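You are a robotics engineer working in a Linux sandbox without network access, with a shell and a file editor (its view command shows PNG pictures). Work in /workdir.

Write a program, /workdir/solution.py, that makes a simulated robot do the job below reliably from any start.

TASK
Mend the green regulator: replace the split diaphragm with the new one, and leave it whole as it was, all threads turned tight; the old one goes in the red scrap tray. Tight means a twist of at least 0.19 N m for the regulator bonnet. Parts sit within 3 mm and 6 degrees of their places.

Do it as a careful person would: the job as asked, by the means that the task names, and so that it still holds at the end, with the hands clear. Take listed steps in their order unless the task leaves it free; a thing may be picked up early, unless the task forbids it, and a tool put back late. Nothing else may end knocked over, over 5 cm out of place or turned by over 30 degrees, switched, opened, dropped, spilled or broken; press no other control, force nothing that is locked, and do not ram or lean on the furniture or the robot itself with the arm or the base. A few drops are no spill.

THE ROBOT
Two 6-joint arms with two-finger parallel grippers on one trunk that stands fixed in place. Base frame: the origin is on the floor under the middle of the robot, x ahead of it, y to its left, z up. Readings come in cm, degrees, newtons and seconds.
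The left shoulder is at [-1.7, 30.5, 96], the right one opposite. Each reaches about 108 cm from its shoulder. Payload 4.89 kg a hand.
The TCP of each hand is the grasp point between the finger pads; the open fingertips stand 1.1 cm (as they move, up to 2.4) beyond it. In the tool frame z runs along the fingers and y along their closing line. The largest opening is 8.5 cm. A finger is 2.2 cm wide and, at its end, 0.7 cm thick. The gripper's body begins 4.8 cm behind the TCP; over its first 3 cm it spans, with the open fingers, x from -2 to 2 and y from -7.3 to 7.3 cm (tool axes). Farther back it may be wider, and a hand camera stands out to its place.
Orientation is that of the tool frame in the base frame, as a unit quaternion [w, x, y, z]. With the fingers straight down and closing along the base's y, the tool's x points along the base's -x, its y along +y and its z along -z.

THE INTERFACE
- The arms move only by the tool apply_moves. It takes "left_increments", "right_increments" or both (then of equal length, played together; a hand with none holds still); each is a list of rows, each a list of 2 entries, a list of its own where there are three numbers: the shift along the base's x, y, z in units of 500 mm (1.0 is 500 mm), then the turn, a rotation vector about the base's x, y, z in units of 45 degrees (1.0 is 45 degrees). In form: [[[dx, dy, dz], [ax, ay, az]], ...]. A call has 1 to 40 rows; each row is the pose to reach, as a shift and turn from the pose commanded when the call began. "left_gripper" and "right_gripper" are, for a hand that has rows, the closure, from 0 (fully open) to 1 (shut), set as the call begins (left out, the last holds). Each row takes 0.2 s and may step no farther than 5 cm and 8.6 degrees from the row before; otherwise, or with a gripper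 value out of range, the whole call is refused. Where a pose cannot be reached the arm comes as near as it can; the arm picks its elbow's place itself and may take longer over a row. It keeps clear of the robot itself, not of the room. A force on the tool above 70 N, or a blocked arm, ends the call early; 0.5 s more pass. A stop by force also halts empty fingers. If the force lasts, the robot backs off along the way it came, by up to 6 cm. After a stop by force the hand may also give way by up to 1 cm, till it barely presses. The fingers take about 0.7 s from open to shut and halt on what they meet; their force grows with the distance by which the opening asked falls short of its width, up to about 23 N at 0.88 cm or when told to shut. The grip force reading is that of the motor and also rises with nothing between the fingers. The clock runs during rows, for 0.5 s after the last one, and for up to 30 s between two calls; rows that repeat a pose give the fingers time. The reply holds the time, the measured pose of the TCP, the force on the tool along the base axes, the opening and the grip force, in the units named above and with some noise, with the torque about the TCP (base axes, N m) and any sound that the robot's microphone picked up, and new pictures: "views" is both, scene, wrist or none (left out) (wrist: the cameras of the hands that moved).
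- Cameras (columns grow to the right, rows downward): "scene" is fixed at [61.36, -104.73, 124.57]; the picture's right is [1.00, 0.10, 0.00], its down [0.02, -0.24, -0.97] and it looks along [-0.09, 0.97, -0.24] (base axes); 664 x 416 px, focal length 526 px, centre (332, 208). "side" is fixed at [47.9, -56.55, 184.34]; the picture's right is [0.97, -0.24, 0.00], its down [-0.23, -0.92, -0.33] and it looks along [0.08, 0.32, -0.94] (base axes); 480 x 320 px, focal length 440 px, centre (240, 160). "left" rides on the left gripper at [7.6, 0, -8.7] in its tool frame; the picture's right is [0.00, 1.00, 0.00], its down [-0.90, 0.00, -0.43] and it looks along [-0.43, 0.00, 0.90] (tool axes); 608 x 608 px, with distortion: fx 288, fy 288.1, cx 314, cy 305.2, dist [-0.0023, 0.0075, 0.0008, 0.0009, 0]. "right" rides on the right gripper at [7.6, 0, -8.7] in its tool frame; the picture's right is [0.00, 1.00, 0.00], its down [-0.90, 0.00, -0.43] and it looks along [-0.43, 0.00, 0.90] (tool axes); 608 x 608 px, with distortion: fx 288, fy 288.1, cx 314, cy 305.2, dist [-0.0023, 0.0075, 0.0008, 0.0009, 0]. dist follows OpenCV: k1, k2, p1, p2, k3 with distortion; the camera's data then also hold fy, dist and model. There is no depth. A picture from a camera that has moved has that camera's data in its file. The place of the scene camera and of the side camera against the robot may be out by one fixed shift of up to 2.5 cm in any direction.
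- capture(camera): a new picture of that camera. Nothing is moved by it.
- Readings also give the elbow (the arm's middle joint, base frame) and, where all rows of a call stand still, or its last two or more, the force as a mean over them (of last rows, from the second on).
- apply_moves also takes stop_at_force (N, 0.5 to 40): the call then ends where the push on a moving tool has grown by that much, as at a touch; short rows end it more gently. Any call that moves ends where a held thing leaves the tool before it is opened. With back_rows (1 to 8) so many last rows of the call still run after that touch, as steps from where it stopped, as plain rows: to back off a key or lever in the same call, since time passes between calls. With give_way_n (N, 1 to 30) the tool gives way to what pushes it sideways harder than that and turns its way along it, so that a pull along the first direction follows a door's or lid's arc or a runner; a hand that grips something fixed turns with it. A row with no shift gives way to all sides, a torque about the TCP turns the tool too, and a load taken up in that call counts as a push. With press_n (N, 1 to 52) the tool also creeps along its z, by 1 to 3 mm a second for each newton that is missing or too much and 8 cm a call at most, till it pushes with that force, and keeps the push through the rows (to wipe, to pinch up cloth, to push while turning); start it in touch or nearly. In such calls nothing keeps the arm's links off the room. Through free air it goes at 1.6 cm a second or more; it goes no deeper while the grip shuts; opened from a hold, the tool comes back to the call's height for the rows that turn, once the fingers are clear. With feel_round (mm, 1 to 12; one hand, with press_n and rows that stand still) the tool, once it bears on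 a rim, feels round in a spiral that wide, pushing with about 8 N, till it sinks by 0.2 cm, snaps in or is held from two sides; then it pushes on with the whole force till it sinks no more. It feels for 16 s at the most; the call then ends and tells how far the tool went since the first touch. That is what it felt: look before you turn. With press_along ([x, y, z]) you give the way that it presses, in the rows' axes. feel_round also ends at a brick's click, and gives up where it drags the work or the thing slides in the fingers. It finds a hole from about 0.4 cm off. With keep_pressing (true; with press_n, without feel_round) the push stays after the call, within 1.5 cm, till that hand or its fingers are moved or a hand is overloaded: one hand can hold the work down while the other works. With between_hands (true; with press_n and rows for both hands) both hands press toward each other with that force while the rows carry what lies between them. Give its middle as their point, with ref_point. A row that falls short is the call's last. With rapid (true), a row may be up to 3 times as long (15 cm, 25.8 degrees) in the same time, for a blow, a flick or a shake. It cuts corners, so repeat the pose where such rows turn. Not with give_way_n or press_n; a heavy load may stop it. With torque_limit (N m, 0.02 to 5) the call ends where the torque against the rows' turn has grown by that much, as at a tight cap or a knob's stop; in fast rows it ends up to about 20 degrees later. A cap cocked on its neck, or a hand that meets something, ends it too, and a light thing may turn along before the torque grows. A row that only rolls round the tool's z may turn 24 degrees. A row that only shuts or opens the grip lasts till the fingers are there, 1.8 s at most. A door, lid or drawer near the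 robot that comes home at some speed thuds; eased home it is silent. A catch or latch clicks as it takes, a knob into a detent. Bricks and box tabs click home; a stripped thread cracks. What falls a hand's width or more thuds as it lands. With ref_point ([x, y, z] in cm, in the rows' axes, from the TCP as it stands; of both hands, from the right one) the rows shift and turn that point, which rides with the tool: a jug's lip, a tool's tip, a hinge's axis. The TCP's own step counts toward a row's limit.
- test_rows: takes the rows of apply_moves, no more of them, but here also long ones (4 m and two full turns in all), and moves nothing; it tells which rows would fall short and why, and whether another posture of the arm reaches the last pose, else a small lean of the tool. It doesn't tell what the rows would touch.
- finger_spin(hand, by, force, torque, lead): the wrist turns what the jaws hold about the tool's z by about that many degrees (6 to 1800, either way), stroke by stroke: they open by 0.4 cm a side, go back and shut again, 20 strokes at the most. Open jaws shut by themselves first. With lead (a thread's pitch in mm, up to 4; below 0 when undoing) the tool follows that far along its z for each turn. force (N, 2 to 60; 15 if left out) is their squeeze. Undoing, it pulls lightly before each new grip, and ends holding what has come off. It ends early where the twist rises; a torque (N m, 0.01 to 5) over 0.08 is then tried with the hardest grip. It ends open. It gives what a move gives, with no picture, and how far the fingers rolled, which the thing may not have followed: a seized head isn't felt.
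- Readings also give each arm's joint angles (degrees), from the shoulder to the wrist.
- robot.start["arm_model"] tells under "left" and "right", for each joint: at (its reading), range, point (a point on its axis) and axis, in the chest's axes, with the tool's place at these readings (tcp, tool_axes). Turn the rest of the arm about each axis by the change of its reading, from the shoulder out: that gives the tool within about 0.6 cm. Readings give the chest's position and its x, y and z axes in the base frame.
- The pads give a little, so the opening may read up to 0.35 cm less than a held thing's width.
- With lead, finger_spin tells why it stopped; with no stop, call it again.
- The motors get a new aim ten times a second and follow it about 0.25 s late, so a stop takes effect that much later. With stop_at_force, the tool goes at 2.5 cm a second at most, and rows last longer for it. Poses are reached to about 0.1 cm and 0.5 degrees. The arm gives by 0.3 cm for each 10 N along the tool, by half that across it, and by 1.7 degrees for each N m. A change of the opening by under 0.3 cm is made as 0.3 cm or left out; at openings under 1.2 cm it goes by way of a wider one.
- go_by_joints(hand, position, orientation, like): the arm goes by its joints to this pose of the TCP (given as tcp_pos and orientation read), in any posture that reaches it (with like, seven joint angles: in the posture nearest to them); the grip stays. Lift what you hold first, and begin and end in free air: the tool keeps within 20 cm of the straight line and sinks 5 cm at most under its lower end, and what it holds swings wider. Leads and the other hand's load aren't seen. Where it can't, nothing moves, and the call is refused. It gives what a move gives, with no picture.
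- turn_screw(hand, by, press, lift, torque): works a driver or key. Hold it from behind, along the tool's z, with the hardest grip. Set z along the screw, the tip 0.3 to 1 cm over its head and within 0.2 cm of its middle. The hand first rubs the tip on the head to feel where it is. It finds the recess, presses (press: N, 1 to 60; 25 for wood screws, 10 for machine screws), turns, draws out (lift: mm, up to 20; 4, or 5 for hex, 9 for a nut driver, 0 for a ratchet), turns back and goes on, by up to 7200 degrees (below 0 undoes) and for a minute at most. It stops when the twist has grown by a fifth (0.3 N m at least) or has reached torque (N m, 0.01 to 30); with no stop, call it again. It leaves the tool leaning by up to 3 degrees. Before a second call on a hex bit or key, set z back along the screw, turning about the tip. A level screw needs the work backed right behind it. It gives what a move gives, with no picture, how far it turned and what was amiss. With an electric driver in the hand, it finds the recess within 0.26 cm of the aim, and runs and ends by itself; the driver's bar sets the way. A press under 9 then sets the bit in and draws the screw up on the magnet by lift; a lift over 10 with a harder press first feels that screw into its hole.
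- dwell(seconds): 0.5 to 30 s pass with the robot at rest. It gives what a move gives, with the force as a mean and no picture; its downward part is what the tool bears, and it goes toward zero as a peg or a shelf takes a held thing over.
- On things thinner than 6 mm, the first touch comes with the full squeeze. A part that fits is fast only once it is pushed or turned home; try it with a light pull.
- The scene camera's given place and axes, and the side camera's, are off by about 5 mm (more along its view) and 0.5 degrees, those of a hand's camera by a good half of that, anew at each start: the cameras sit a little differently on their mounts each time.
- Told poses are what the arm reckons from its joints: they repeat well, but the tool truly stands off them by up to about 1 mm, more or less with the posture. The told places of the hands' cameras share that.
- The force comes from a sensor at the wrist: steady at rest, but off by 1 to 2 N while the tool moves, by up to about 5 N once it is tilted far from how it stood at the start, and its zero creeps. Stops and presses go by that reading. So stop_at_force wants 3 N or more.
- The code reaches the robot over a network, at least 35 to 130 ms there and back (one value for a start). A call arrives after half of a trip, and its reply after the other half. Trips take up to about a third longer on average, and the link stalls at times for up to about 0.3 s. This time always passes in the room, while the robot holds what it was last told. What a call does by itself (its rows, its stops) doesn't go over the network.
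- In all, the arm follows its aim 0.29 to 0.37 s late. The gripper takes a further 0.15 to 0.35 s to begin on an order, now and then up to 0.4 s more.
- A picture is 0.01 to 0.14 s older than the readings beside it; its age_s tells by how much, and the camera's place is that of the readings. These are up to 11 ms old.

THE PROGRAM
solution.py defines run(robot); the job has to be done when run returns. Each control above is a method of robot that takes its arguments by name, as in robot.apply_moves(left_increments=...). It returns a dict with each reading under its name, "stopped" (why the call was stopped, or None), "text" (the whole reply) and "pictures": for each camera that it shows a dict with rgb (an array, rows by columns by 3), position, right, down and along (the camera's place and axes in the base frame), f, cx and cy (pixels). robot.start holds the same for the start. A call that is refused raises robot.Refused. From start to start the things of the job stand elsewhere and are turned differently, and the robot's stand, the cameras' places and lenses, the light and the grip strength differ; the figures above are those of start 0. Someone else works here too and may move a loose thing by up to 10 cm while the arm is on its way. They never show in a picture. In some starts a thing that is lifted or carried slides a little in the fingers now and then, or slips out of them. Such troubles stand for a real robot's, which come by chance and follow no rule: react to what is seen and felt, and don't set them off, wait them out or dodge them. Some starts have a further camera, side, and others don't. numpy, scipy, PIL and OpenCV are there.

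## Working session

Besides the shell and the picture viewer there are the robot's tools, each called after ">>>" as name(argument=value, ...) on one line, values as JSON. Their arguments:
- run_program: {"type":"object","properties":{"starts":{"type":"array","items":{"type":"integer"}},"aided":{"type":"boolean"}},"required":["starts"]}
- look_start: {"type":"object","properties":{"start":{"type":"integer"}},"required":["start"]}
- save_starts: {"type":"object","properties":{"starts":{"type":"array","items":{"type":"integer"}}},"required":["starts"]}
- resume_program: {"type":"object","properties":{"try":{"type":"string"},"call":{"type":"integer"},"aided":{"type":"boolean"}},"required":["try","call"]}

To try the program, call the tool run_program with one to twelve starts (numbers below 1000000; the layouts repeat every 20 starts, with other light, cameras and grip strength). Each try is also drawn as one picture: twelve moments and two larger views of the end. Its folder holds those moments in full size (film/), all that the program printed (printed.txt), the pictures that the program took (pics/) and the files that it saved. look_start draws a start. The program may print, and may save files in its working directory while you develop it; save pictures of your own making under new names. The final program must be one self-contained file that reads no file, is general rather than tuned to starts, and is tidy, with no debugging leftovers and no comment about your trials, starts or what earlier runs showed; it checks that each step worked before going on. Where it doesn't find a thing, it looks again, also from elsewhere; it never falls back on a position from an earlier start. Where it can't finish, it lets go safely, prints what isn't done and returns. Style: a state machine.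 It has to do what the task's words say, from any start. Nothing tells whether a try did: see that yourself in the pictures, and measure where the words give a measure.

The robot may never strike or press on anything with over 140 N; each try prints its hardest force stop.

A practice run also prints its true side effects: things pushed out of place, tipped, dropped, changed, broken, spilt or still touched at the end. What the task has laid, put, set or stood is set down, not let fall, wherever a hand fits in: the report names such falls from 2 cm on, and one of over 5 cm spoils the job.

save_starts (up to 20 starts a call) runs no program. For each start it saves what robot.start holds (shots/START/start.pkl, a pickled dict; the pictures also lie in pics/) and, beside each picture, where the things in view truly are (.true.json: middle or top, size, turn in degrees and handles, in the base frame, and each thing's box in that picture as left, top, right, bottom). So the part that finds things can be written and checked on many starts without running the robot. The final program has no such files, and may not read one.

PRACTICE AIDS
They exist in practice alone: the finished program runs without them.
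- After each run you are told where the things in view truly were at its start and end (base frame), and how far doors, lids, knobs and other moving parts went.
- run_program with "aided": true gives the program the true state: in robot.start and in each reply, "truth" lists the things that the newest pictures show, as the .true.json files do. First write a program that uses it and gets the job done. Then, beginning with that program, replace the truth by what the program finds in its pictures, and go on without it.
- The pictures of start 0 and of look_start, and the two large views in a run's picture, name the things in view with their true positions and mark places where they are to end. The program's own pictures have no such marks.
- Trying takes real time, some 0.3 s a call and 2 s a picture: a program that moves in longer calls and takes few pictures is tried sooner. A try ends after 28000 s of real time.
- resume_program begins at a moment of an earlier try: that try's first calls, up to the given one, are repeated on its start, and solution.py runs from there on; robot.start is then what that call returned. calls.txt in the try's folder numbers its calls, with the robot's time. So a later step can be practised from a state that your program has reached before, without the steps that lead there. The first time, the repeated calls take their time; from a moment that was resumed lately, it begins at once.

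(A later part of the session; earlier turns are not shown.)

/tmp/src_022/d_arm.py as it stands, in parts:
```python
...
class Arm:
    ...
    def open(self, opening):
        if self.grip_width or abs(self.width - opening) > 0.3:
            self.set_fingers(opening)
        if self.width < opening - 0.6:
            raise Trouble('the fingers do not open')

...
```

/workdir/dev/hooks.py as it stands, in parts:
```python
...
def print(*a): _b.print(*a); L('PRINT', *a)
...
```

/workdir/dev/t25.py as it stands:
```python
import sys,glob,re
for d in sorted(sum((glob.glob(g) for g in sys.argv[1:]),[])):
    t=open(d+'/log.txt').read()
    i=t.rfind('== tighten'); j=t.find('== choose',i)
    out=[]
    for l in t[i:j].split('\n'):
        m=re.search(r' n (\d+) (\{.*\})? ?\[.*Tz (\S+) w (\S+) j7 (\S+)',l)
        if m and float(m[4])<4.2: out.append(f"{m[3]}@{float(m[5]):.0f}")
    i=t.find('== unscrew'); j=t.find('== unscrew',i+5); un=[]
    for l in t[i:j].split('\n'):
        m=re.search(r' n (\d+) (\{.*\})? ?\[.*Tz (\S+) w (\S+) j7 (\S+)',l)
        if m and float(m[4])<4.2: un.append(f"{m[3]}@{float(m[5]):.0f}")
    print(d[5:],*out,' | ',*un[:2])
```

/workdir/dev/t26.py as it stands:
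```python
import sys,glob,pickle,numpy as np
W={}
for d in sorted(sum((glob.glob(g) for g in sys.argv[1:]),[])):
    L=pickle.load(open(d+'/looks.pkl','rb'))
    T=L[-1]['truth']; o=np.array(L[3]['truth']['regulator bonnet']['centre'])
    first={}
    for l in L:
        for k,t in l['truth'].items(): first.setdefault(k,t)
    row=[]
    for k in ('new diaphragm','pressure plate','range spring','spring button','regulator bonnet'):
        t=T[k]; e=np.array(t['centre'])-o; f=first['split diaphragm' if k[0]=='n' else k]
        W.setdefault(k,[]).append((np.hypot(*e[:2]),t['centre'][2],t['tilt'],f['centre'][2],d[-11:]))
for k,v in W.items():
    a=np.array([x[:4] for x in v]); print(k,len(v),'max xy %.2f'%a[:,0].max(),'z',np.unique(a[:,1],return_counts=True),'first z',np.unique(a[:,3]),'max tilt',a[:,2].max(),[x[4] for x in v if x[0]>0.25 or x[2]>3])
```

>>> run_program(starts=[212,213,214,215,216,217,218,219,220,221,222,223], aided=true)

```text
start 212: the program ran to its end; ended at 601 s after 343 calls; force stops 0; side effects: none; picture: runs/026_start212/film.png
truly, at the start (base frame, cm): new diaphragm middle [46.5, -8.7, 91.2], turned -74.0 degrees; regulator bonnet middle [67.0, -17.8, 101.5], turned -45.0 degrees; red scrap tray top [82.4, -34.9, 90.4], turned -42.0 degrees
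truly, at the end (base frame, cm): new diaphragm middle [67.0, -17.8, 100.0], turned -74.0 degrees; regulator bonnet middle [67.0, -17.8, 101.5], turned -40.0 degrees; split diaphragm middle [82.2, -34.8, 91.6], turned -45.0 degrees; red scrap tray top [82.4, -34.9, 90.4], turned -42.0 degrees
Done: the regulator is whole on its new diaphragm, its bonnet tight, the old diaphragm in the tray.
pics 56 calls 343 cpu 14 extra {('SEAT', 'pressure '): 2, ('SEAT', 'range spr'): 2}

start 213: the program ran to its end; ended at 646 s after 351 calls; force stops 0; side effects: none; picture: runs/026_start213/film.png
truly, at the start (base frame, cm): new diaphragm middle [59.7, -10.4, 91.2], turned -126.0 degrees; regulator bonnet middle [67.0, -17.8, 101.5], turned -45.0 degrees; red scrap tray top [73.1, -32.3, 90.4], turned -47.0 degrees
truly, at the end (base frame, cm): new diaphragm middle [67.1, -17.9, 100.0], turned -81.0 degrees; regulator bonnet middle [67.0, -17.8, 101.5], turned -40.0 degrees; split diaphragm middle [72.7, -32.6, 91.6], turned -45.0 degrees; red scrap tray top [73.1, -32.3, 90.4], turned -47.0 degrees
Done: the regulator is whole on its new diaphragm, its bonnet tight, the old diaphragm in the tray.
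pics 58 calls 351 cpu 14 extra {('SEAT', 'pressure '): 2, ('SEAT', 'range spr'): 4}

start 214: the program ran to its end; ended at 616 s after 346 calls; force stops 0; side effects: none; picture: runs/026_start214/film.png
truly, at the start (base frame, cm): new diaphragm middle [49.5, -10.9, 91.2], turned 68.0 degrees; regulator bonnet middle [67.0, -24.9, 101.5], turned -45.0 degrees; red scrap tray top [73.9, -40.3, 90.4], turned -54.0 degrees
truly, at the end (base frame, cm): new diaphragm middle [67.1, -25.0, 100.0], turned 67.0 degrees; regulator bonnet middle [67.0, -24.9, 101.5], turned -33.0 degrees; split diaphragm middle [73.6, -40.5, 91.6], turned -45.0 degrees; red scrap tray top [73.9, -40.3, 90.4], turned -54.0 degrees
Done: the regulator is whole on its new diaphragm, its bonnet tight, the old diaphragm in the tray.
pics 57 calls 346 cpu 14 extra {('SEAT', 'pressure '): 3, ('SEAT', 'range spr'): 2}

start 215: the program ran to its end; ended at 629 s after 343 calls; force stops 0; side effects: none; picture: runs/026_start215/film.png
truly, at the start (base frame, cm): new diaphragm middle [53.6, -11.4, 91.2], turned 133.0 degrees; regulator bonnet middle [67.0, -17.8, 101.5], turned -45.0 degrees; red scrap tray top [77.1, -29.1, 90.4], turned -50.0 degrees; regulator leaflet middle [80.2, -4.6, 103.3], turned -45.0 degrees
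truly, at the end (base frame, cm): new diaphragm middle [67.0, -17.7, 100.0], turned 132.0 degrees; regulator bonnet middle [67.0, -17.8, 101.5], turned -40.0 degrees; split diaphragm middle [77.0, -29.4, 91.6], turned -45.0 degrees; red scrap tray top [77.1, -29.1, 90.4], turned -50.0 degrees
Done: the regulator is whole on its new diaphragm, its bonnet tight, the old diaphragm in the tray.
pics 56 calls 343 cpu 14 extra {('SEAT', 'pressure '): 3}

start 216: the program ran to its end; ended at 634 s after 347 calls; force stops 0; side effects: none; picture: runs/026_start216/film.png
truly, at the start (base frame, cm): new diaphragm middle [55.5, -7.9, 91.2], turned 110.0 degrees; regulator bonnet middle [67.0, -17.8, 101.5], turned -45.0 degrees; red scrap tray top [84.3, -36.7, 90.4], turned -19.0 degrees
truly, at the end (base frame, cm): new diaphragm middle [66.9, -17.8, 100.0], turned 111.0 degrees; regulator bonnet middle [67.0, -17.8, 101.5], turned -41.0 degrees; split diaphragm middle [84.2, -36.7, 91.6], turned -45.0 degrees; red scrap tray top [84.3, -36.7, 90.4], turned -19.0 degrees
Done: the regulator is whole on its new diaphragm, its bonnet tight, the old diaphragm in the tray.
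pics 58 calls 347 cpu 14 extra {('SEAT', 'new diaph'): 4, ('SEAT', 'pressure '): 2}

start 217: the program ran to its end; ended at 630 s after 340 calls; force stops 0; side effects: none; picture: runs/026_start217/film.png
truly, at the start (base frame, cm): new diaphragm middle [54.0, -5.7, 91.2], turned 15.0 degrees; regulator bonnet middle [63.5, -14.3, 101.5], turned -45.0 degrees; red scrap tray top [73.2, -31.1, 90.4], turned -41.0 degrees; red scrap tray middle [73.2, -31.1, 91.5], turned -41.0 degrees
truly, at the end (base frame, cm): new diaphragm middle [63.6, -14.3, 100.0], turned 17.0 degrees; regulator bonnet middle [63.5, -14.3, 101.5], turned -60.0 degrees; split diaphragm middle [73.1, -31.2, 91.6], turned -45.0 degrees; red scrap tray top [73.2, -31.1, 90.4], turned -41.0 degrees
The new diaphragm has slid in the fingers.
Done: the regulator is whole on its new diaphragm, its bonnet tight, the old diaphragm in the tray.
pics 55 calls 340 cpu 14 extra {('SEAT', 'pressure '): 2}

start 218: the program ran to its end; ended at 601 s after 332 calls; force stops 0; side effects: none; picture: runs/026_start218/film.png
truly, at the start (base frame, cm): new diaphragm middle [68.0, 27.3, 91.2], turned -107.0 degrees; regulator bonnet middle [81.2, 24.6, 101.5], turned -45.0 degrees; red scrap tray top [88.4, 8.9, 90.4], turned -51.0 degrees
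truly, at the end (base frame, cm): new diaphragm middle [81.3, 24.6, 100.0], turned -106.0 degrees; regulator bonnet middle [81.2, 24.6, 101.5], turned -30.0 degrees; split diaphragm middle [85.9, 9.7, 91.6], turned -45.0 degrees; red scrap tray top [88.4, 8.9, 90.4], turned -51.0 degrees
Done: the regulator is whole on its new diaphragm, its bonnet tight, the old diaphragm in the tray.
pics 56 calls 332 cpu 15 extra {('SEAT', 'pressure '): 3}

start 219: the program ran to its end; ended at 652 s after 339 calls; force stops 0; side effects: none; picture: runs/026_start219/film.png
truly, at the start (base frame, cm): new diaphragm middle [52.5, -6.4, 91.2], turned -83.0 degrees; regulator bonnet middle [67.0, -17.8, 101.5], turned -45.0 degrees; red scrap tray top [81.3, -40.1, 90.4], turned -46.0 degrees
truly, at the end (base frame, cm): new diaphragm middle [67.0, -17.8, 100.0], turned -83.0 degrees; regulator bonnet middle [67.0, -17.8, 101.5], turned -35.0 degrees; split diaphragm middle [81.2, -40.4, 91.6], turned -45.0 degrees; red scrap tray top [81.3, -40.1, 90.4], turned -46.0 degrees
The bonnet slipped out of the fingers.
Done: the regulator is whole on its new diaphragm, its bonnet tight, the old diaphragm in the tray.
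pics 58 calls 339 cpu 25 extra {('FIND', 'bonnet'): 1}

start 220: the program ran to its end; ended at 584 s after 315 calls; force stops 0; side effects: none; picture: runs/026_start220/film.png
truly, at the start (base frame, cm): new diaphragm middle [48.9, -16.0, 91.2], turned -149.0 degrees; regulator bonnet middle [63.5, -21.4, 101.5], turned -45.0 degrees; red scrap tray top [74.0, -37.9, 90.4], turned -66.0 degrees; regulator leaflet middle [74.8, -9.0, 103.3], turned -45.0 degrees
truly, at the end (base frame, cm): new diaphragm middle [63.4, -21.3, 100.0], turned -149.0 degrees; regulator bonnet middle [63.5, -21.4, 101.5], turned -37.0 degrees; split diaphragm middle [73.9, -38.0, 91.6], turned -45.0 degrees; red scrap tray top [74.0, -37.9, 90.4], turned -66.0 degrees
Done: the regulator is whole on its new diaphragm, its bonnet tight, the old diaphragm in the tray.
pics 54 calls 315 cpu 14 extra {}

start 221: the program ran to its end; ended at 624 s after 339 calls; force stops 0; side effects: none; picture: runs/026_start221/film.png
truly, at the start (base frame, cm): new diaphragm middle [64.5, 37.9, 91.2], turned 24.0 degrees; regulator bonnet middle [74.1, 31.7, 101.5], turned -45.0 degrees; red scrap tray top [90.8, 13.0, 90.4], turned -30.0 degrees
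truly, at the end (base frame, cm): new diaphragm middle [74.2, 31.7, 100.0], turned 9.0 degrees; regulator bonnet middle [74.1, 31.7, 101.5], turned -32.0 degrees; split diaphragm middle [89.5, 13.5, 91.6], turned -45.0 degrees; red scrap tray top [90.8, 13.0, 90.4], turned -30.0 degrees
Done: the regulator is whole on its new diaphragm, its bonnet tight, the old diaphragm in the tray.
pics 60 calls 339 cpu 19 extra {('FIND', 'pressure '): 1}

start 222: the program ran to its end; ended at 662 s after 351 calls; force stops 0; side effects: none; picture: runs/026_start222/film.png
truly, at the start (base frame, cm): new diaphragm middle [45.5, -1.9, 91.2], turned 158.0 degrees; regulator bonnet middle [67.0, -17.8, 101.5], turned -45.0 degrees; red scrap tray top [82.4, -40.6, 90.4], turned -50.0 degrees
truly, at the end (base frame, cm): new diaphragm middle [67.1, -17.8, 100.0], turned -160.0 degrees; regulator bonnet middle [67.0, -17.8, 101.5], turned -40.0 degrees; split diaphragm middle [81.9, -40.8, 91.6], turned -45.0 degrees; red scrap tray top [82.4, -40.6, 90.4], turned -50.0 degrees
The new diaphragm has slid in the fingers.
Done: the regulator is whole on its new diaphragm, its bonnet tight, the old diaphragm in the tray.
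pics 60 calls 351 cpu 17 extra {('FIND', 'new diaph'): 1}

start 223: the program ran to its end; ended at 582 s after 326 calls; force stops 0; side effects: none; picture: runs/026_start223/film.png
truly, at the start (base frame, cm): new diaphragm middle [56.2, -10.5, 91.2], turned -23.0 degrees; regulator bonnet middle [67.0, -17.8, 101.5], turned -45.0 degrees; red scrap tray top [80.1, -37.0, 90.4], turned -49.0 degrees
truly, at the end (base frame, cm): new diaphragm middle [67.0, -17.8, 100.0], turned -23.0 degrees; regulator bonnet middle [67.0, -17.8, 101.5], turned -40.0 degrees; split diaphragm middle [80.1, -37.0, 91.6], turned -45.0 degrees; red scrap tray top [80.1, -37.0, 90.4], turned -49.0 degrees
Done: the regulator is whole on its new diaphragm, its bonnet tight, the old diaphragm in the tray.
pics 54 calls 326 cpu 15 extra {}
```

```bash
cd /workdir; python dev/t26.py 'runs/025_*' 'runs/026_*'; python dev/t25.py 'runs/025_*' 'runs/026_*' | awk '{n=NF; for(i=1;i<=NF;i++) if($i=="|") printf "%s ", $(i-1)} END{print ""}'; awk '/slipped/{f=1} f' runs/025_start209/log.txt | grep -v -E "^     mv|route gap" | head -70 | cut -c1-150
```

```text
new diaphragm 24 max xy 0.14 z (array([100.]), array([24])) first z [100.] max tilt 0.0 []
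pressure plate 24 max xy 0.14 z (array([99.7]), array([24])) first z [99.7] max tilt 0.0 []
range spring 24 max xy 0.14 z (array([100.9]), array([24])) first z [100.9] max tilt 0.0 []
spring button 24 max xy 0.14 z (array([102.6]), array([24])) first z [102.6] max tilt 0.0 []
regulator bonnet 24 max xy 0.00 z (array([101.5]), array([24])) first z [101.5] max tilt 0.0 []
0.47@149 0.9@-140 0.46@-146 0.51@-144 0.84@141 0.58@-142 0.67@148 0.49@141 0.38@150 0.56@136 0.4@-147 0.68@149 0.38@-144 0.48@-146 0.6@140 0.46@-144 0.62@-145 0.42@-119 0.77@-134 0.43@-149 0.4@149 0.44@-139 0.83@-145 0.47@-146 
PRINT The pressure plate slipped out of the fingers.
== choose pressure plate call 126
== find pressure plate call 126
      truth pressure plate [56.9, -15.3, 90.8] tilt 170 [89.7, 92.0]
      truth spring button [63.7, -18.3, 90.8] tilt 0 [90.0, 91.6]
   pic 22 call 130 [ 70.56 -28.41 111.96] 45 0
     best_fit pressure plate [ 56.73 -14.49  89.98] tilt 0 score 0.42 vis 0.80 err 
     best_fit pressure plate [ 56.99 -15.47  91.49] tilt 142 score 0.70 vis 1.00 err 
     best_fit pressure plate [ 57.03 -15.49  91.9 ] tilt 173 score 0.97 vis 1.00 err 
   pic 23 call 133 [ 57.06 -15.41  98.16] -15 0
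   pic 24 call 136 [ 57.02 -15.42  98.18] 45 0
   pic 25 call 139 [ 57.02 -15.45  98.21] 105 0
     best_fit pressure plate [ 57.31 -15.03  89.98] tilt 0 score 0.21 vis 0.85 err 
     best_fit pressure plate [ 56.88 -15.19  91.36] tilt 180 score 0.56 vis 0.90 err 
     best_fit pressure plate [ 56.93 -15.31  91.47] tilt 169 score 0.90 vis 1.00 err 
   cpu 4.5
   found [ 56.93 -15.31  91.47] [-0.13  0.14 -0.98] 169
== choose pressure plate call 139
== grip split diaphragm call 139
     grasp (array([ 70.52, -28.39, 101.69]), 45, 0, 1.9)
   pic 26 call 143 [ 70.58 -28.4  111.68] 45 0
     fit split diaphragm [ 70.48 -28.34  98.78] tilt 0 score 0.88 vis 0.78 err [-0.02  0.06 -0.02]
   pic 27 call 145 [ 70.44 -28.34 105.19] 45 0
     fit split diaphragm [ 70.47 -28.34  98.78] tilt 0 score 0.85 vis 0.58 err [-0.03  0.06 -0.02]
   pic 28 call 147 [ 70.5  -28.34 101.67] 45 0
     fit split diaphragm [ 70.47 -28.35  98.78] tilt 0 score 0.92 vis 0.53 err [-0.03  0.05 -0.02]
== lift split diaphragm call 148
== scrap split diaphragm call 149
      truth split diaphragm [76.5, -42.2, 96.8] tilt 0 [95.6, 98.0]
   pic 29 call 152 [ 76.49 -42.25  98.46] 45 0
     release (array([ 76.19, -42.51,  93.28]), 45, 0, 2.6)
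      truth split diaphragm [76.2, -42.6, 91.6] tilt 0 [90.4, 92.8]
   pic 30 call 161 [ 76.21 -42.51  98.79] 45 0
     fit split diaphragm [ 76.16 -42.47  90.38] tilt 0 score 0.93 vis 0.96 err [-0.04  0.13 -0.02]
== choose split diaphragm call 161
== grip new diaphragm call 161
     grasp (array([ 56.15, -23.77,  92.89]), 45, 0, 2.6)
   pic 31 call 164 [ 56.18 -23.76 102.9 ] 45 0
     fit new diaphragm [ 56.11 -23.82  89.98] tilt 0 score 0.95 vis 1.00 err [ 0.01  0.08 -0.02]
   pic 32 call 166 [ 56.12 -23.76  96.41] 45 0
     fit new diaphragm [ 56.09 -23.83  89.98] tilt 0 score 0.93 vis 0.86 err [-0.01  0.07 -0.02]
   pic 33 call 168 [ 56.16 -23.76  92.91] 45 0
     fit new diaphragm [ 56.09 -23.84  89.98] tilt 0 score 0.86 vis 0.75 err [-0.01  0.06 -0.02]
== lift new diaphragm call 169
== seat new diaphragm call 170
      truth new diaphragm [70.5, -28.4, 102.3] tilt 0 [101.1, 103.5]
   pic 34 call 173 [ 70.54 -28.35 103.99] 45 0
     fit new diaphragm [ 70.51 -28.34 101.08] tilt 0 score 0.88 vis 0.52 err [ 0.01  0.06 -0.02]
     best_fit new diaphragm [ 70.45 -28.39 101.19] tilt 0 score 0.92 vis 0.54 err [-0.05  0.01  0.09]
      truth new diaphragm [70.5, -28.3, 100.0] tilt 0 [98.8, 101.2]
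   pic 35 call 182 [ 70.54 -28.43 107.17] 45 0
     fit new diaphragm [ 70.51 -28.25  98.78] tilt 0 score 0.77 vis 0.77 err [ 0.01  0.05 -0.02]
== choose new diaphragm call 182
== grip pressure plate call 182
     grasp (array([ 56.92, -15.29,  92.86]), -30, 0, 5.9)
   pic 36 call 186 [ 56.95 -15.34 102.87] -30 0
     fit pressure plate [ 56.94 -15.28  91.47] tilt 169 score 0.87 vis 1.00 err 
   pic 37 call 188 [ 57.01 -15.29  96.34] -30 0
     fit pressure plate [ 56.91 -15.27  91.47] tilt 169 score 0.86 vis 0.85 err 
   pic 38 call 190 [ 56.93 -15.22  92.9 ] -30 0
     fit pressure plate [ 56.97 -15.32  91.47] tilt 169 score 0.84 vis 0.68 err 
   cpu 4.7
== lift pressure plate call 191
== seat pressure plate call 192
== park pressure plate call 192
     release (array([ 55.27, -25.33,  92.86]), -75, -60, 6.0)
      truth pressure plate [55.3, -22.1, 91.0] tilt 141 [88.6, 93.3]
   pic 39 call 201 [ 54.94 -24.13  97.33] -75 0
     fit pressure plate [ 55.02 -23.96  89.98] tilt 0 score 0.06 vis 1.00 err 
== choose pressure plate call 201
```

>>> run_program(starts=[1304,2725,3146,4567,5988,6409,7830,8251,9672,10093,11514,12935], aided=true)

```text
start 1304: the program ran to its end; ended at 594 s after 319 calls; force stops 0; side effects: none; picture: runs/027_start1304/film.png
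truly, at the start (base frame, cm): new diaphragm middle [55.5, -23.3, 91.2], turned -40.0 degrees; regulator bonnet middle [67.0, -24.9, 101.5], turned -45.0 degrees; red scrap tray top [72.9, -39.9, 90.4], turned -50.0 degrees; red scrap tray middle [72.9, -39.9, 91.5], turned -50.0 degrees
truly, at the end (base frame, cm): new diaphragm middle [67.1, -25.0, 100.0], turned -40.0 degrees; regulator bonnet middle [67.0, -24.9, 101.5], turned -32.0 degrees; split diaphragm middle [72.7, -40.2, 91.6], turned -45.0 degrees; red scrap tray top [72.9, -39.9, 90.4], turned -50.0 degrees
Done: the regulator is whole on its new diaphragm, its bonnet tight, the old diaphragm in the tray.
pics 54 calls 319 cpu 13 extra {}

start 2725: the program ran to its end; ended at 566 s after 327 calls; force stops 0; side effects: none; picture: runs/027_start2725/film.png
truly, at the start (base frame, cm): new diaphragm middle [79.1, 19.1, 91.2], turned -128.0 degrees; regulator bonnet middle [74.1, 31.7, 101.5], turned -45.0 degrees; red scrap tray top [90.5, 11.6, 90.4], turned -36.0 degrees
truly, at the end (base frame, cm): new diaphragm middle [74.1, 31.6, 100.0], turned -128.0 degrees; regulator bonnet middle [74.1, 31.7, 101.5], turned -33.0 degrees; split diaphragm middle [89.4, 12.1, 91.6], turned -45.0 degrees; red scrap tray top [90.5, 11.6, 90.4], turned -36.0 degrees
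Done: the regulator is whole on its new diaphragm, its bonnet tight, the old diaphragm in the tray.
pics 55 calls 327 cpu 13 extra {('SEAT', 'pressure '): 2}

start 3146: the program ran to its end; ended at 596 s after 313 calls; force stops 0; side effects: none; picture: runs/027_start3146/film.png
truly, at the start (base frame, cm): new diaphragm middle [50.9, -10.3, 91.2], turned -100.0 degrees; regulator bonnet middle [63.5, -21.4, 101.5], turned -45.0 degrees; red scrap tray top [80.6, -37.0, 90.4], turned -41.0 degrees; regulator leaflet middle [70.3, -2.8, 103.3], turned -44.0 degrees
truly, at the end (base frame, cm): new diaphragm middle [63.5, -21.3, 100.0], turned -101.0 degrees; regulator bonnet middle [63.5, -21.4, 101.5], turned -38.0 degrees; split diaphragm middle [80.5, -37.2, 91.6], turned -45.0 degrees; red scrap tray top [80.6, -37.0, 90.4], turned -41.0 degrees
Done: the regulator is whole on its new diaphragm, its bonnet tight, the old diaphragm in the tray.
pics 54 calls 313 cpu 13 extra {}

start 4567: the program ran to its end; ended at 579 s after 322 calls; force stops 0; side effects: none; picture: runs/027_start4567/film.png
truly, at the start (base frame, cm): new diaphragm middle [55.2, -22.4, 91.2], turned 88.0 degrees; regulator bonnet middle [67.0, -24.9, 101.5], turned -45.0 degrees; red scrap tray top [82.9, -45.6, 90.4], turned -20.0 degrees
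truly, at the end (base frame, cm): new diaphragm middle [67.0, -24.8, 100.0], turned 88.0 degrees; regulator bonnet middle [67.0, -24.9, 101.5], turned -33.0 degrees; split diaphragm middle [82.9, -45.8, 91.6], turned -45.0 degrees; red scrap tray top [82.9, -45.6, 90.4], turned -20.0 degrees
Done: the regulator is whole on its new diaphragm, its bonnet tight, the old diaphragm in the tray.
pics 55 calls 322 cpu 13 extra {('SEAT', 'range spr'): 2}

start 5988: the program ran to its end; ended at 597 s after 327 calls; force stops 0; side effects: none; picture: runs/027_start5988/film.png
truly, at the start (base frame, cm): new diaphragm middle [45.5, 5.5, 91.2], turned 37.0 degrees; regulator bonnet middle [67.0, -10.8, 101.5], turned -45.0 degrees; red scrap tray top [90.6, -24.7, 90.4], turned -25.0 degrees
truly, at the end (base frame, cm): new diaphragm middle [67.1, -10.8, 100.0], turned 38.0 degrees; regulator bonnet middle [67.0, -10.8, 101.5], turned -60.0 degrees; split diaphragm middle [90.7, -24.9, 91.6], turned -45.0 degrees; red scrap tray top [90.6, -24.7, 90.4], turned -25.0 degrees
Done: the regulator is whole on its new diaphragm, its bonnet tight, the old diaphragm in the tray.
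pics 54 calls 327 cpu 13 extra {}

start 6409: the program ran to its end; ended at 570 s after 314 calls; force stops 0; side effects: none; picture: runs/027_start6409/film.png
truly, at the start (base frame, cm): new diaphragm middle [56.1, -23.9, 91.2], turned 179.0 degrees; regulator bonnet middle [70.6, -28.4, 101.5], turned -45.0 degrees; red scrap tray top [76.3, -42.4, 90.4], turned -56.0 degrees
truly, at the end (base frame, cm): new diaphragm middle [70.6, -28.5, 100.0], turned 178.0 degrees; regulator bonnet middle [70.6, -28.4, 101.5], turned -31.0 degrees; split diaphragm middle [76.2, -42.6, 91.6], turned -45.0 degrees; red scrap tray top [76.3, -42.4, 90.4], turned -56.0 degrees
Done: the regulator is whole on its new diaphragm, its bonnet tight, the old diaphragm in the tray.
pics 54 calls 314 cpu 14 extra {}

start 7830: the program ran to its end; ended at 687 s after 376 calls; force stops 0; side effects: none; picture: runs/027_start7830/film.png
truly, at the start (base frame, cm): new diaphragm middle [50.3, 2.3, 91.2], turned 167.0 degrees; regulator bonnet middle [63.5, -14.3, 101.5], turned -45.0 degrees; red scrap tray top [79.1, -33.3, 90.4], turned -38.0 degrees
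truly, at the end (base frame, cm): new diaphragm middle [63.5, -14.3, 100.0], turned 167.0 degrees; regulator bonnet middle [63.5, -14.3, 101.5], turned -46.0 degrees; split diaphragm middle [79.0, -33.3, 91.6], turned -45.0 degrees; red scrap tray top [79.1, -33.3, 90.4], turned -38.0 degrees
The spring button slipped out of the fingers.
Done: the regulator is whole on its new diaphragm, its bonnet tight, the old diaphragm in the tray.
pics 65 calls 376 cpu 27 extra {('FIND', 'spring bu'): 2, ('SEAT', 'spring bu'): 2}

start 8251: the program ran to its end; ended at 623 s after 347 calls; force stops 0; side effects: none; picture: runs/027_start8251/film.png
truly, at the start (base frame, cm): new diaphragm middle [56.3, -26.0, 91.2], turned 6.0 degrees; regulator bonnet middle [67.0, -24.9, 101.5], turned -45.0 degrees; red scrap tray top [81.5, -47.8, 90.4], turned -47.0 degrees
truly, at the end (base frame, cm): new diaphragm middle [67.1, -25.0, 100.0], turned 6.0 degrees; regulator bonnet middle [67.0, -24.9, 101.5], turned 13.0 degrees; split diaphragm middle [81.1, -48.2, 91.6], turned -45.0 degrees; red scrap tray top [81.5, -47.8, 90.4], turned -47.0 degrees
Done: the regulator is whole on its new diaphragm, its bonnet tight, the old diaphragm in the tray.
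pics 62 calls 347 cpu 19 extra {('SEAT', 'pressure '): 2, ('SEAT', 'range spr'): 2, ('FIND', 'bonnet'): 1}

start 9672: the program ran to its end; ended at 616 s after 332 calls; force stops 0; side effects: none; picture: runs/027_start9672/film.png
truly, at the start (base frame, cm): new diaphragm middle [46.5, -8.7, 91.2], turned -74.0 degrees; regulator bonnet middle [67.0, -17.8, 101.5], turned -45.0 degrees; red scrap tray top [82.4, -34.9, 90.4], turned -42.0 degrees; regulator leaflet middle [81.5, -6.9, 103.3], turned -44.0 degrees
truly, at the end (base frame, cm): new diaphragm middle [67.0, -17.8, 100.0], turned -75.0 degrees; regulator bonnet middle [67.0, -17.8, 101.5], turned -41.0 degrees; split diaphragm middle [82.2, -34.7, 91.6], turned -45.0 degrees; red scrap tray top [82.4, -34.9, 90.4], turned -42.0 degrees
Done: the regulator is whole on its new diaphragm, its bonnet tight, the old diaphragm in the tray.
pics 55 calls 332 cpu 14 extra {('SEAT', 'range spr'): 2}

start 10093: the program ran to its end; ended at 610 s after 337 calls; force stops 0; side effects: none; picture: runs/027_start10093/film.png
truly, at the start (base frame, cm): new diaphragm middle [59.7, -10.4, 91.2], turned -126.0 degrees; regulator bonnet middle [67.0, -17.8, 101.5], turned -45.0 degrees; red scrap tray top [73.1, -32.3, 90.4], turned -47.0 degrees
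truly, at the end (base frame, cm): new diaphragm middle [67.1, -17.8, 100.0], turned -81.0 degrees; regulator bonnet middle [67.0, -17.8, 101.5], turned -39.0 degrees; split diaphragm middle [72.7, -32.6, 91.6], turned -45.0 degrees; red scrap tray top [73.1, -32.3, 90.4], turned -47.0 degrees
Done: the regulator is whole on its new diaphragm, its bonnet tight, the old diaphragm in the tray.
pics 55 calls 337 cpu 13 extra {('SEAT', 'pressure '): 2}

start 11514: the program ran to its end; ended at 615 s after 327 calls; force stops 0; side effects: none; picture: runs/027_start11514/film.png
truly, at the start (base frame, cm): new diaphragm middle [49.5, -10.9, 91.2], turned 68.0 degrees; regulator bonnet middle [67.0, -24.9, 101.5], turned -45.0 degrees; red scrap tray top [73.9, -40.3, 90.4], turned -54.0 degrees
truly, at the end (base frame, cm): new diaphragm middle [67.1, -25.0, 100.0], turned 68.0 degrees; regulator bonnet middle [67.0, -24.9, 101.5], turned -31.0 degrees; split diaphragm middle [73.8, -40.2, 91.6], turned -45.0 degrees; red scrap tray top [73.9, -40.3, 90.4], turned -54.0 degrees
The bonnet has slid in the fingers.
Done: the regulator is whole on its new diaphragm, its bonnet tight, the old diaphragm in the tray.
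pics 56 calls 327 cpu 13 extra {('SEAT', 'pressure '): 3}

start 12935: the program ran to its end; ended at 620 s after 322 calls; force stops 0; side effects: none; picture: runs/027_start12935/film.png
truly, at the start (base frame, cm): new diaphragm middle [53.6, -11.4, 91.2], turned 133.0 degrees; regulator bonnet middle [67.0, -17.8, 101.5], turned -45.0 degrees; red scrap tray top [77.1, -29.1, 90.4], turned -50.0 degrees; regulator leaflet middle [80.2, -4.6, 103.3], turned -45.0 degrees
truly, at the end (base frame, cm): new diaphragm middle [67.1, -17.9, 100.0], turned 133.0 degrees; regulator bonnet middle [67.0, -17.8, 101.5], turned -40.0 degrees; split diaphragm middle [77.2, -29.2, 91.6], turned -45.0 degrees; red scrap tray top [77.1, -29.1, 90.4], turned -50.0 degrees
Done: the regulator is whole on its new diaphragm, its bonnet tight, the old diaphragm in the tray.
pics 54 calls 322 cpu 13 extra {}
```

>>> run_program(starts=[21356,32777,43198,54619,65040,76461,87882,98303,109724,210145,321578,432981], aided=true)

```text
start 21356: the program ran to its end; ended at 615 s after 323 calls; force stops 0; side effects: none; picture: runs/028_start21356/film.png
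truly, at the start (base frame, cm): new diaphragm middle [55.5, -7.9, 91.2], turned 110.0 degrees; regulator bonnet middle [67.0, -17.8, 101.5], turned -45.0 degrees; red scrap tray top [84.3, -36.7, 90.4], turned -19.0 degrees
truly, at the end (base frame, cm): new diaphragm middle [67.1, -17.8, 100.0], turned 110.0 degrees; regulator bonnet middle [67.0, -17.8, 101.5], turned -38.0 degrees; split diaphragm middle [84.3, -36.9, 91.6], turned -45.0 degrees; red scrap tray top [84.3, -36.7, 90.4], turned -19.0 degrees
Done: the regulator is whole on its new diaphragm, its bonnet tight, the old diaphragm in the tray.
pics 54 calls 323 cpu 14 extra {}

start 32777: the program ran to its end; ended at 613 s after 325 calls; force stops 0; side effects: none; picture: runs/028_start32777/film.png
truly, at the start (base frame, cm): new diaphragm middle [54.0, -5.7, 91.2], turned 15.0 degrees; regulator bonnet middle [63.5, -14.3, 101.5], turned -45.0 degrees; red scrap tray top [73.2, -31.1, 90.4], turned -41.0 degrees
truly, at the end (base frame, cm): new diaphragm middle [63.5, -14.3, 100.0], turned 15.0 degrees; regulator bonnet middle [63.5, -14.3, 101.5], turned -45.0 degrees; split diaphragm middle [73.1, -31.3, 91.6], turned -45.0 degrees; red scrap tray top [73.2, -31.1, 90.4], turned -41.0 degrees
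Done: the regulator is whole on its new diaphragm, its bonnet tight, the old diaphragm in the tray.
pics 54 calls 325 cpu 14 extra {}

start 43198: the program ran to its end; ended at 576 s after 318 calls; force stops 0; side effects: none; picture: runs/028_start43198/film.png
truly, at the start (base frame, cm): new diaphragm middle [68.0, 27.3, 91.2], turned -107.0 degrees; regulator bonnet middle [81.2, 24.6, 101.5], turned -45.0 degrees; red scrap tray top [88.4, 8.9, 90.4], turned -51.0 degrees
truly, at the end (base frame, cm): new diaphragm middle [81.2, 24.6, 100.0], turned -109.0 degrees; regulator bonnet middle [81.2, 24.6, 101.5], turned -31.0 degrees; split diaphragm middle [85.8, 9.7, 91.6], turned -45.0 degrees; red scrap tray top [88.4, 8.9, 90.4], turned -51.0 degrees
Done: the regulator is whole on its new diaphragm, its bonnet tight, the old diaphragm in the tray.
pics 54 calls 318 cpu 14 extra {}

start 54619: the program ran to its end; ended at 569 s after 327 calls; force stops 0; side effects: none; picture: runs/028_start54619/film.png
truly, at the start (base frame, cm): new diaphragm middle [52.5, -6.4, 91.2], turned -83.0 degrees; regulator bonnet middle [67.0, -17.8, 101.5], turned -45.0 degrees; red scrap tray top [81.3, -40.1, 90.4], turned -46.0 degrees
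truly, at the end (base frame, cm): new diaphragm middle [67.1, -17.8, 100.0], turned -83.0 degrees; regulator bonnet middle [67.0, -17.8, 101.5], turned -38.0 degrees; split diaphragm middle [80.9, -40.3, 91.6], turned -45.0 degrees; red scrap tray top [81.3, -40.1, 90.4], turned -46.0 degrees
Done: the regulator is whole on its new diaphragm, its bonnet tight, the old diaphragm in the tray.
pics 59 calls 327 cpu 19 extra {('FIND', 'bonnet'): 1}

start 65040: the program ran to its end; ended at 726 s after 445 calls; force stops 0; side effects: none; picture: runs/028_start65040/film.png
truly, at the start (base frame, cm): new diaphragm middle [48.9, -16.0, 91.2], turned -149.0 degrees; regulator bonnet middle [63.5, -21.4, 101.5], turned -45.0 degrees; red scrap tray top [74.0, -37.9, 90.4], turned -66.0 degrees; regulator leaflet middle [74.8, -9.0, 103.3], turned -45.0 degrees
truly, at the end (base frame, cm): new diaphragm middle [63.6, -21.4, 100.0], turned -149.0 degrees; regulator bonnet middle [63.5, -21.4, 101.5], turned -36.0 degrees; split diaphragm middle [74.0, -38.1, 91.6], turned -45.0 degrees; red scrap tray top [74.0, -37.9, 90.4], turned -66.0 degrees
The pressure plate has slid in the fingers.
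Done: the regulator is whole on its new diaphragm, its bonnet tight, the old diaphragm in the tray.
pics 72 calls 445 cpu 17 extra {('SEAT', 'pressure '): 15}

start 76461: the program ran to its end; ended at 588 s after 326 calls; force stops 0; side effects: none; picture: runs/028_start76461/film.png
truly, at the start (base frame, cm): new diaphragm middle [64.5, 37.9, 91.2], turned 24.0 degrees; regulator bonnet middle [74.1, 31.7, 101.5], turned -45.0 degrees; red scrap tray top [90.8, 13.0, 90.4], turned -30.0 degrees; regulator leaflet middle [81.0, 48.3, 103.3], turned -49.0 degrees
truly, at the end (base frame, cm): new diaphragm middle [74.2, 31.7, 100.0], turned 9.0 degrees; regulator bonnet middle [74.1, 31.7, 101.5], turned -33.0 degrees; split diaphragm middle [89.9, 13.2, 91.6], turned -45.0 degrees; red scrap tray top [90.8, 13.0, 90.4], turned -30.0 degrees
Done: the regulator is whole on its new diaphragm, its bonnet tight, the old diaphragm in the tray.
pics 56 calls 326 cpu 13 extra {('SEAT', 'pressure '): 3}

start 87882: the program ran to its end; ended at 626 s after 350 calls; force stops 0; side effects: none; picture: runs/028_start87882/film.png
truly, at the start (base frame, cm): new diaphragm middle [45.5, -1.9, 91.2], turned 158.0 degrees; regulator bonnet middle [67.0, -17.8, 101.5], turned -45.0 degrees; red scrap tray top [82.4, -40.6, 90.4], turned -50.0 degrees
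truly, at the end (base frame, cm): new diaphragm middle [67.0, -17.8, 100.0], turned 158.0 degrees; regulator bonnet middle [67.0, -17.8, 101.5], turned -40.0 degrees; split diaphragm middle [82.0, -40.7, 91.6], turned -45.0 degrees; red scrap tray top [82.4, -40.6, 90.4], turned -50.0 degrees
Done: the regulator is whole on its new diaphragm, its bonnet tight, the old diaphragm in the tray.
pics 56 calls 350 cpu 14 extra {('SEAT', 'pressure '): 3}

start 98303: the program ran to its end; ended at 577 s after 322 calls; force stops 0; side effects: none; picture: runs/028_start98303/film.png
truly, at the start (base frame, cm): new diaphragm middle [56.2, -10.5, 91.2], turned -23.0 degrees; regulator bonnet middle [67.0, -17.8, 101.5], turned -45.0 degrees; red scrap tray top [80.1, -37.0, 90.4], turned -49.0 degrees
truly, at the end (base frame, cm): new diaphragm middle [67.0, -17.8, 100.0], turned -23.0 degrees; regulator bonnet middle [67.0, -17.8, 101.5], turned -40.0 degrees; split diaphragm middle [80.0, -37.0, 91.6], turned -45.0 degrees; red scrap tray top [80.1, -37.0, 90.4], turned -49.0 degrees
Done: the regulator is whole on its new diaphragm, its bonnet tight, the old diaphragm in the tray.
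pics 55 calls 322 cpu 14 extra {('SEAT', 'range spr'): 2}

start 109724: the program ran to its end; ended at 639 s after 335 calls; force stops 0; side effects: none; picture: runs/028_start109724/film.png
truly, at the start (base frame, cm): new diaphragm middle [55.5, -23.3, 91.2], turned -40.0 degrees; regulator bonnet middle [67.0, -24.9, 101.5], turned -45.0 degrees; red scrap tray top [72.9, -39.9, 90.4], turned -50.0 degrees; red scrap tray middle [72.9, -39.9, 91.5], turned -50.0 degrees
truly, at the end (base frame, cm): new diaphragm middle [67.0, -24.9, 100.0], turned 3.0 degrees; regulator bonnet middle [67.0, -24.9, 101.5], turned -32.0 degrees; split diaphragm middle [72.8, -40.0, 91.6], turned -45.0 degrees; red scrap tray top [72.9, -39.9, 90.4], turned -50.0 degrees
Done: the regulator is whole on its new diaphragm, its bonnet tight, the old diaphragm in the tray.
pics 60 calls 335 cpu 22 extra {('FIND', 'new diaph'): 1}

start 210145: the program ran to its end; ended at 588 s after 325 calls; force stops 0; side effects: none; picture: runs/028_start210145/film.png
truly, at the start (base frame, cm): new diaphragm middle [79.1, 19.1, 91.2], turned -128.0 degrees; regulator bonnet middle [74.1, 31.7, 101.5], turned -45.0 degrees; red scrap tray top [90.5, 11.6, 90.4], turned -36.0 degrees
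truly, at the end (base frame, cm): new diaphragm middle [74.1, 31.7, 100.0], turned -128.0 degrees; regulator bonnet middle [74.1, 31.7, 101.5], turned -34.0 degrees; split diaphragm middle [89.4, 12.1, 91.6], turned -45.0 degrees; red scrap tray top [90.5, 11.6, 90.4], turned -36.0 degrees
Done: the regulator is whole on its new diaphragm, its bonnet tight, the old diaphragm in the tray.
pics 60 calls 325 cpu 17 extra {('FIND', 'spring bu'): 1}

start 321578: the program ran to its end; ended at 633 s after 335 calls; force stops 0; side effects: none; picture: runs/028_start321578/film.png
truly, at the start (base frame, cm): new diaphragm middle [68.0, 27.3, 91.2], turned -107.0 degrees; regulator bonnet middle [81.2, 24.6, 101.5], turned -45.0 degrees; red scrap tray top [88.4, 8.9, 90.4], turned -51.0 degrees
truly, at the end (base frame, cm): new diaphragm middle [81.2, 24.6, 100.0], turned -107.0 degrees; regulator bonnet middle [81.2, 24.6, 101.5], turned -30.0 degrees; split diaphragm middle [85.9, 9.7, 91.6], turned -45.0 degrees; red scrap tray top [88.4, 8.9, 90.4], turned -51.0 degrees
Done: the regulator is whole on its new diaphragm, its bonnet tight, the old diaphragm in the tray.
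pics 55 calls 335 cpu 15 extra {('SEAT', 'pressure '): 2}

start 432981: the program ran to its end; ended at 650 s after 348 calls; force stops 0; side effects: none; picture: runs/028_start432981/film.png
truly, at the start (base frame, cm): new diaphragm middle [64.5, 37.9, 91.2], turned 24.0 degrees; regulator bonnet middle [74.1, 31.7, 101.5], turned -45.0 degrees; red scrap tray top [90.8, 13.0, 90.4], turned -30.0 degrees
truly, at the end (base frame, cm): new diaphragm middle [74.1, 31.6, 100.0], turned 9.0 degrees; regulator bonnet middle [74.1, 31.7, 101.5], turned -33.0 degrees; split diaphragm middle [89.6, 13.4, 91.6], turned -45.0 degrees; red scrap tray top [90.8, 13.0, 90.4], turned -30.0 degrees
The bonnet slipped out of the fingers.
Done: the regulator is whole on its new diaphragm, its bonnet tight, the old diaphragm in the tray.
pics 62 calls 348 cpu 19 extra {('SEAT', 'pressure '): 2, ('SEAT', 'bonnet'): 2, ('FIND', 'bonnet'): 1}
```

```bash
cd /workdir; python dev/t26.py 'runs/027_*' 'runs/028_*'; python dev/t25.py 'runs/027_*' 'runs/028_*' | awk '{n=NF; for(i=1;i<=NF;i++) if($i=="|") printf "%s ", $(i-1)} END{print ""}'; awk '/== grip pressure plate/{c++} c>=2' runs/028_start65040/log.txt | grep -v -E "route gap" | sed -n 8,62p | cut -c1-140; python - <<'E'
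import re,glob,numpy as np
m=0
for f in glob.glob('/workdir/runs/02[15678]_*/log.txt'):
    for F in re.findall(r' F (\[[^\]]*\])',open(f).read()):
        v=np.linalg.norm(eval(F))
        if v>m: m=v; w=f
print('max force',m,w)
E
```

```text
new diaphragm 24 max xy 0.14 z (array([100.]), array([24])) first z [100.] max tilt 0.0 []
pressure plate 24 max xy 0.22 z (array([99.7]), array([24])) first z [99.7] max tilt 0.0 []
range spring 24 max xy 0.14 z (array([100.9]), array([24])) first z [100.9] max tilt 0.0 []
spring button 24 max xy 0.14 z (array([102.6]), array([24])) first z [102.6] max tilt 0.0 []
regulator bonnet 24 max xy 0.00 z (array([101.5]), array([24])) first z [101.5] max tilt 0.0 []
0.5@-142 0.76@141 0.41@-144 0.59@141 0.47@-142 0.47@-150 0.65@141 0.54@-146 0.68@136 0.49@-136 0.33@142 0.54@-144 0.54@140 1.04@-142 0.43@-146 0.62@-133 0.58@-137 0.85@-134 0.52@-141 0.38@141 0.51@148 0.59@-141 0.51@-144 0.59@-144 
     mv 178 t 341.4 n 4  [79.0, -48.41, 96.28] F [-0.2, 0.0, -0.2] Tz 0.0 w 3.23 j7 -75.4 
   pic 34 call 179 [ 79.   -48.41  96.28] 60 0
     fit pressure plate [ 79.04 -48.43  89.95] tilt 0 score 0.91 vis 1.00 err [ 0.04 -0.13 -0.05]
     mv 180 t 343.8 n 8 {'stop_at': 4} [78.96, -48.39, 92.75] F [-0.7, 0.0, 0.1] Tz 0.02 w 3.23 j7 -75.4 
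   pic 35 call 181 [ 78.96 -48.39  92.75] 60 0
     fit pressure plate [ 79.   -48.48  89.95] tilt 0 score 0.88 vis 0.77 err [-0.   -0.18 -0.05]
     mv 182 t 345.9 n 3 {'right_g': 1.0} [78.97, -48.39, 92.76] F [-0.7, -0.1, 0.0] Tz 0.01 w 1.55 j7 -75.4 
== lift pressure plate call 182
     mv 183 t 348.0 n 7 {'stop_at': 8} [78.98, -48.39, 96.25] F [-0.9, -0.3, -1.4] Tz 0.0 w 1.55 j7 -75.4 
== seat pressure plate call 183
     mv 184 t 349.1 n 1  [78.97, -48.43, 98.21] F [-0.2, -0.2, -1.0] Tz -0.03 w 1.55 j7 -75.4 
     mv 185 t 353.6 n 19  [63.54, -21.41, 105.44] F [-0.4, -0.6, 0.0] Tz 0.01 w 1.55 j7 -37.9 
      truth pressure plate [63.7, -21.3, 103.4] tilt 0 [102.7, 104.1]
   pic 36 call 186 [ 63.54 -21.41 105.44] 45 0
     fit pressure plate [ 63.56 -21.45 102.73] tilt 0 score 0.73 vis 0.47 err [-0.14 -0.15  0.03]
     best_fit pressure plate [ 63.57 -21.48 102.76] tilt 1 score 0.78 vis 0.47 err [-0.13 -0.18  0.06]
     mv 187 t 355.2 n 2 {'stop_at': 4} [63.57, -21.41, 104.49] F [-0.2, 0.3, 0.2] Tz 0.02 w 1.55 j7 -37.9 
     mv 188 t 356.1 n 1  [63.56, -21.41, 104.49] F [-0.1, 0.1, 0.1] Tz 0.02 w 1.55 j7 -37.9 
     mv 189 t 357.0 n 1  [63.56, -21.41, 104.49] F [0.1, 0.3, 0.3] Tz 0.01 w 1.55 j7 -37.9 
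     mv 190 t 357.9 n 1  [63.61, -21.5, 104.35] F [-0.3, 0.0, -0.5] Tz 0.0 w 1.55 j7 -38.0 
     mv 191 t 358.8 n 1  [63.57, -21.4, 104.48] F [-0.5, -0.2, -0.4] Tz -0.01 w 1.55 j7 -37.9 
     mv 192 t 359.7 n 1  [63.62, -21.5, 104.49] F [-0.4, 0.0, -0.4] Tz 0.0 w 1.55 j7 -38.0 
     mv 193 t 361.2 n 9 {'stop_at': 3} [63.59, -21.51, 103.93] F [-0.4, 0.3, -0.1] Tz 0.02 w 1.55 j7 -38.0 STOP  the force on the tool chang
     mv 194 t 362.7 n 4  [63.64, -21.48, 105.46] F [0.1, -0.3, -1.1] Tz -0.02 w 1.55 j7 -38.0 
== seat pressure plate call 194
     mv 195 t 363.6 n 1  [63.65, -21.48, 105.46] F [0.0, -0.5, -1.0] Tz -0.03 w 1.55 j7 -38.0 
     mv 196 t 364.9 n 3  [63.61, -21.39, 105.45] F [-0.6, -0.1, -1.0] Tz -0.03 w 1.55 j7 -37.9 
   pic 37 call 197 [ 63.61 -21.39 105.45] 45 0
     fit pressure plate [ 63.62 -21.42 102.72] tilt 0 score 0.77 vis 0.47 err [-0.08 -0.12  0.02]
     best_fit pressure plate [ 63.63 -21.44 102.73] tilt 0 score 0.79 vis 0.47 err [-0.07 -0.14  0.03]
     mv 198 t 366.3 n 2 {'stop_at': 4} [63.64, -21.37, 104.49] F [-0.5, -0.3, -0.3] Tz 0.01 w 1.55 j7 -37.9 
     mv 199 t 367.2 n 1  [63.64, -21.37, 104.49] F [-0.5, -0.3, -0.4] Tz 0.01 w 1.55 j7 -37.9 
     mv 200 t 368.1 n 1  [63.64, -21.37, 104.49] F [-0.5, -0.3, -0.6] Tz 0.0 w 1.55 j7 -37.9 
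     mv 201 t 369.0 n 1  [63.58, -21.54, 104.47] F [-0.1, -0.1, -0.1] Tz 0.02 w 1.55 j7 -38.0 
     mv 202 t 370.0 n 1  [63.53, -21.4, 104.46] F [-0.5, -0.3, -0.8] Tz -0.01 w 1.55 j7 -37.9 
     mv 203 t 370.9 n 1  [63.68, -21.46, 104.44] F [-0.6, 0.4, -1.2] Tz 0.02 w 1.55 j7 -38.0 
     mv 204 t 372.3 n 9 {'stop_at': 3} [63.68, -21.47, 103.95] F [-0.4, -0.2, 1.0] Tz 0.0 w 1.55 j7 -38.0 STOP  the force on the tool change
     mv 205 t 373.8 n 4  [63.65, -21.47, 105.47] F [0.0, -0.1, -1.0] Tz -0.02 w 1.55 j7 -38.0 
== seat pressure plate call 205
     mv 206 t 374.8 n 1  [63.66, -21.47, 105.46] F [0.1, -0.3, -0.7] Tz -0.02 w 1.55 j7 -38.0 
     mv 207 t 376.1 n 3  [63.56, -21.42, 105.45] F [0.3, -0.3, -0.9] Tz 0.0 w 1.55 j7 -38.3 
   pic 38 call 208 [ 63.56 -21.42 105.45] 45 0
     fit pressure plate [ 63.54 -21.46 102.71] tilt 0 score 0.71 vis 0.47 err [-0.06 -0.16  0.01]
     best_fit pressure plate [ 63.53 -21.48 102.47] tilt 9 score 0.78 vis 0.48 err [-0.07 -0.18 -0.23]
     mv 209 t 377.6 n 3 {'stop_at': 4} [63.55, -21.41, 104.49] F [-0.8, -0.4, -0.1] Tz 0.0 w 1.55 j7 -38.3 
     mv 210 t 378.5 n 1  [63.54, -21.41, 104.48] F [-1.0, -0.5, 0.0] Tz 0.0 w 1.55 j7 -38.3 
     mv 211 t 380.1 n 9 {'stop_at': 3} [63.54, -21.43, 103.8] F [-0.4, -0.3, -1.1] Tz 0.0 w 1.55 j7 -38.3 STOP  the force on the tool change
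     mv 212 t 381.6 n 4  [63.49, -21.4, 105.5] F [-0.1, -0.3, -1.3] Tz -0.02 w 1.55 j7 -38.3 
== seat pressure plate call 212
     mv 213 t 382.5 n 1  [63.49, -21.4, 105.47] F [-0.2, -0.5, -1.2] Tz -0.01 w 1.55 j7 -38.3 
     mv 214 t 383.8 n 3  [63.48, -21.41, 105.46] F [0.4, -0.4, -1.5] Tz -0.01 w 1.55 j7 -37.9 
   pic 39 call 215 [ 63.48 -21.41 105.46] 45 0
     fit pressure plate [ 63.45 -21.44 102.65] tilt 0 score 0.33 vis 0.49 err [-0.15 -0.14 -0.05]
     best_fit pressure plate [ 63.56 -21.45 102.78] tilt 1 score 0.77 vis 0.47 err [-0.04 -0.15  0.08]
PRINT The pressure plate has slid in the fingers.
max force 13.466254119093401 /workdir/runs/026_start219/log.txt
```

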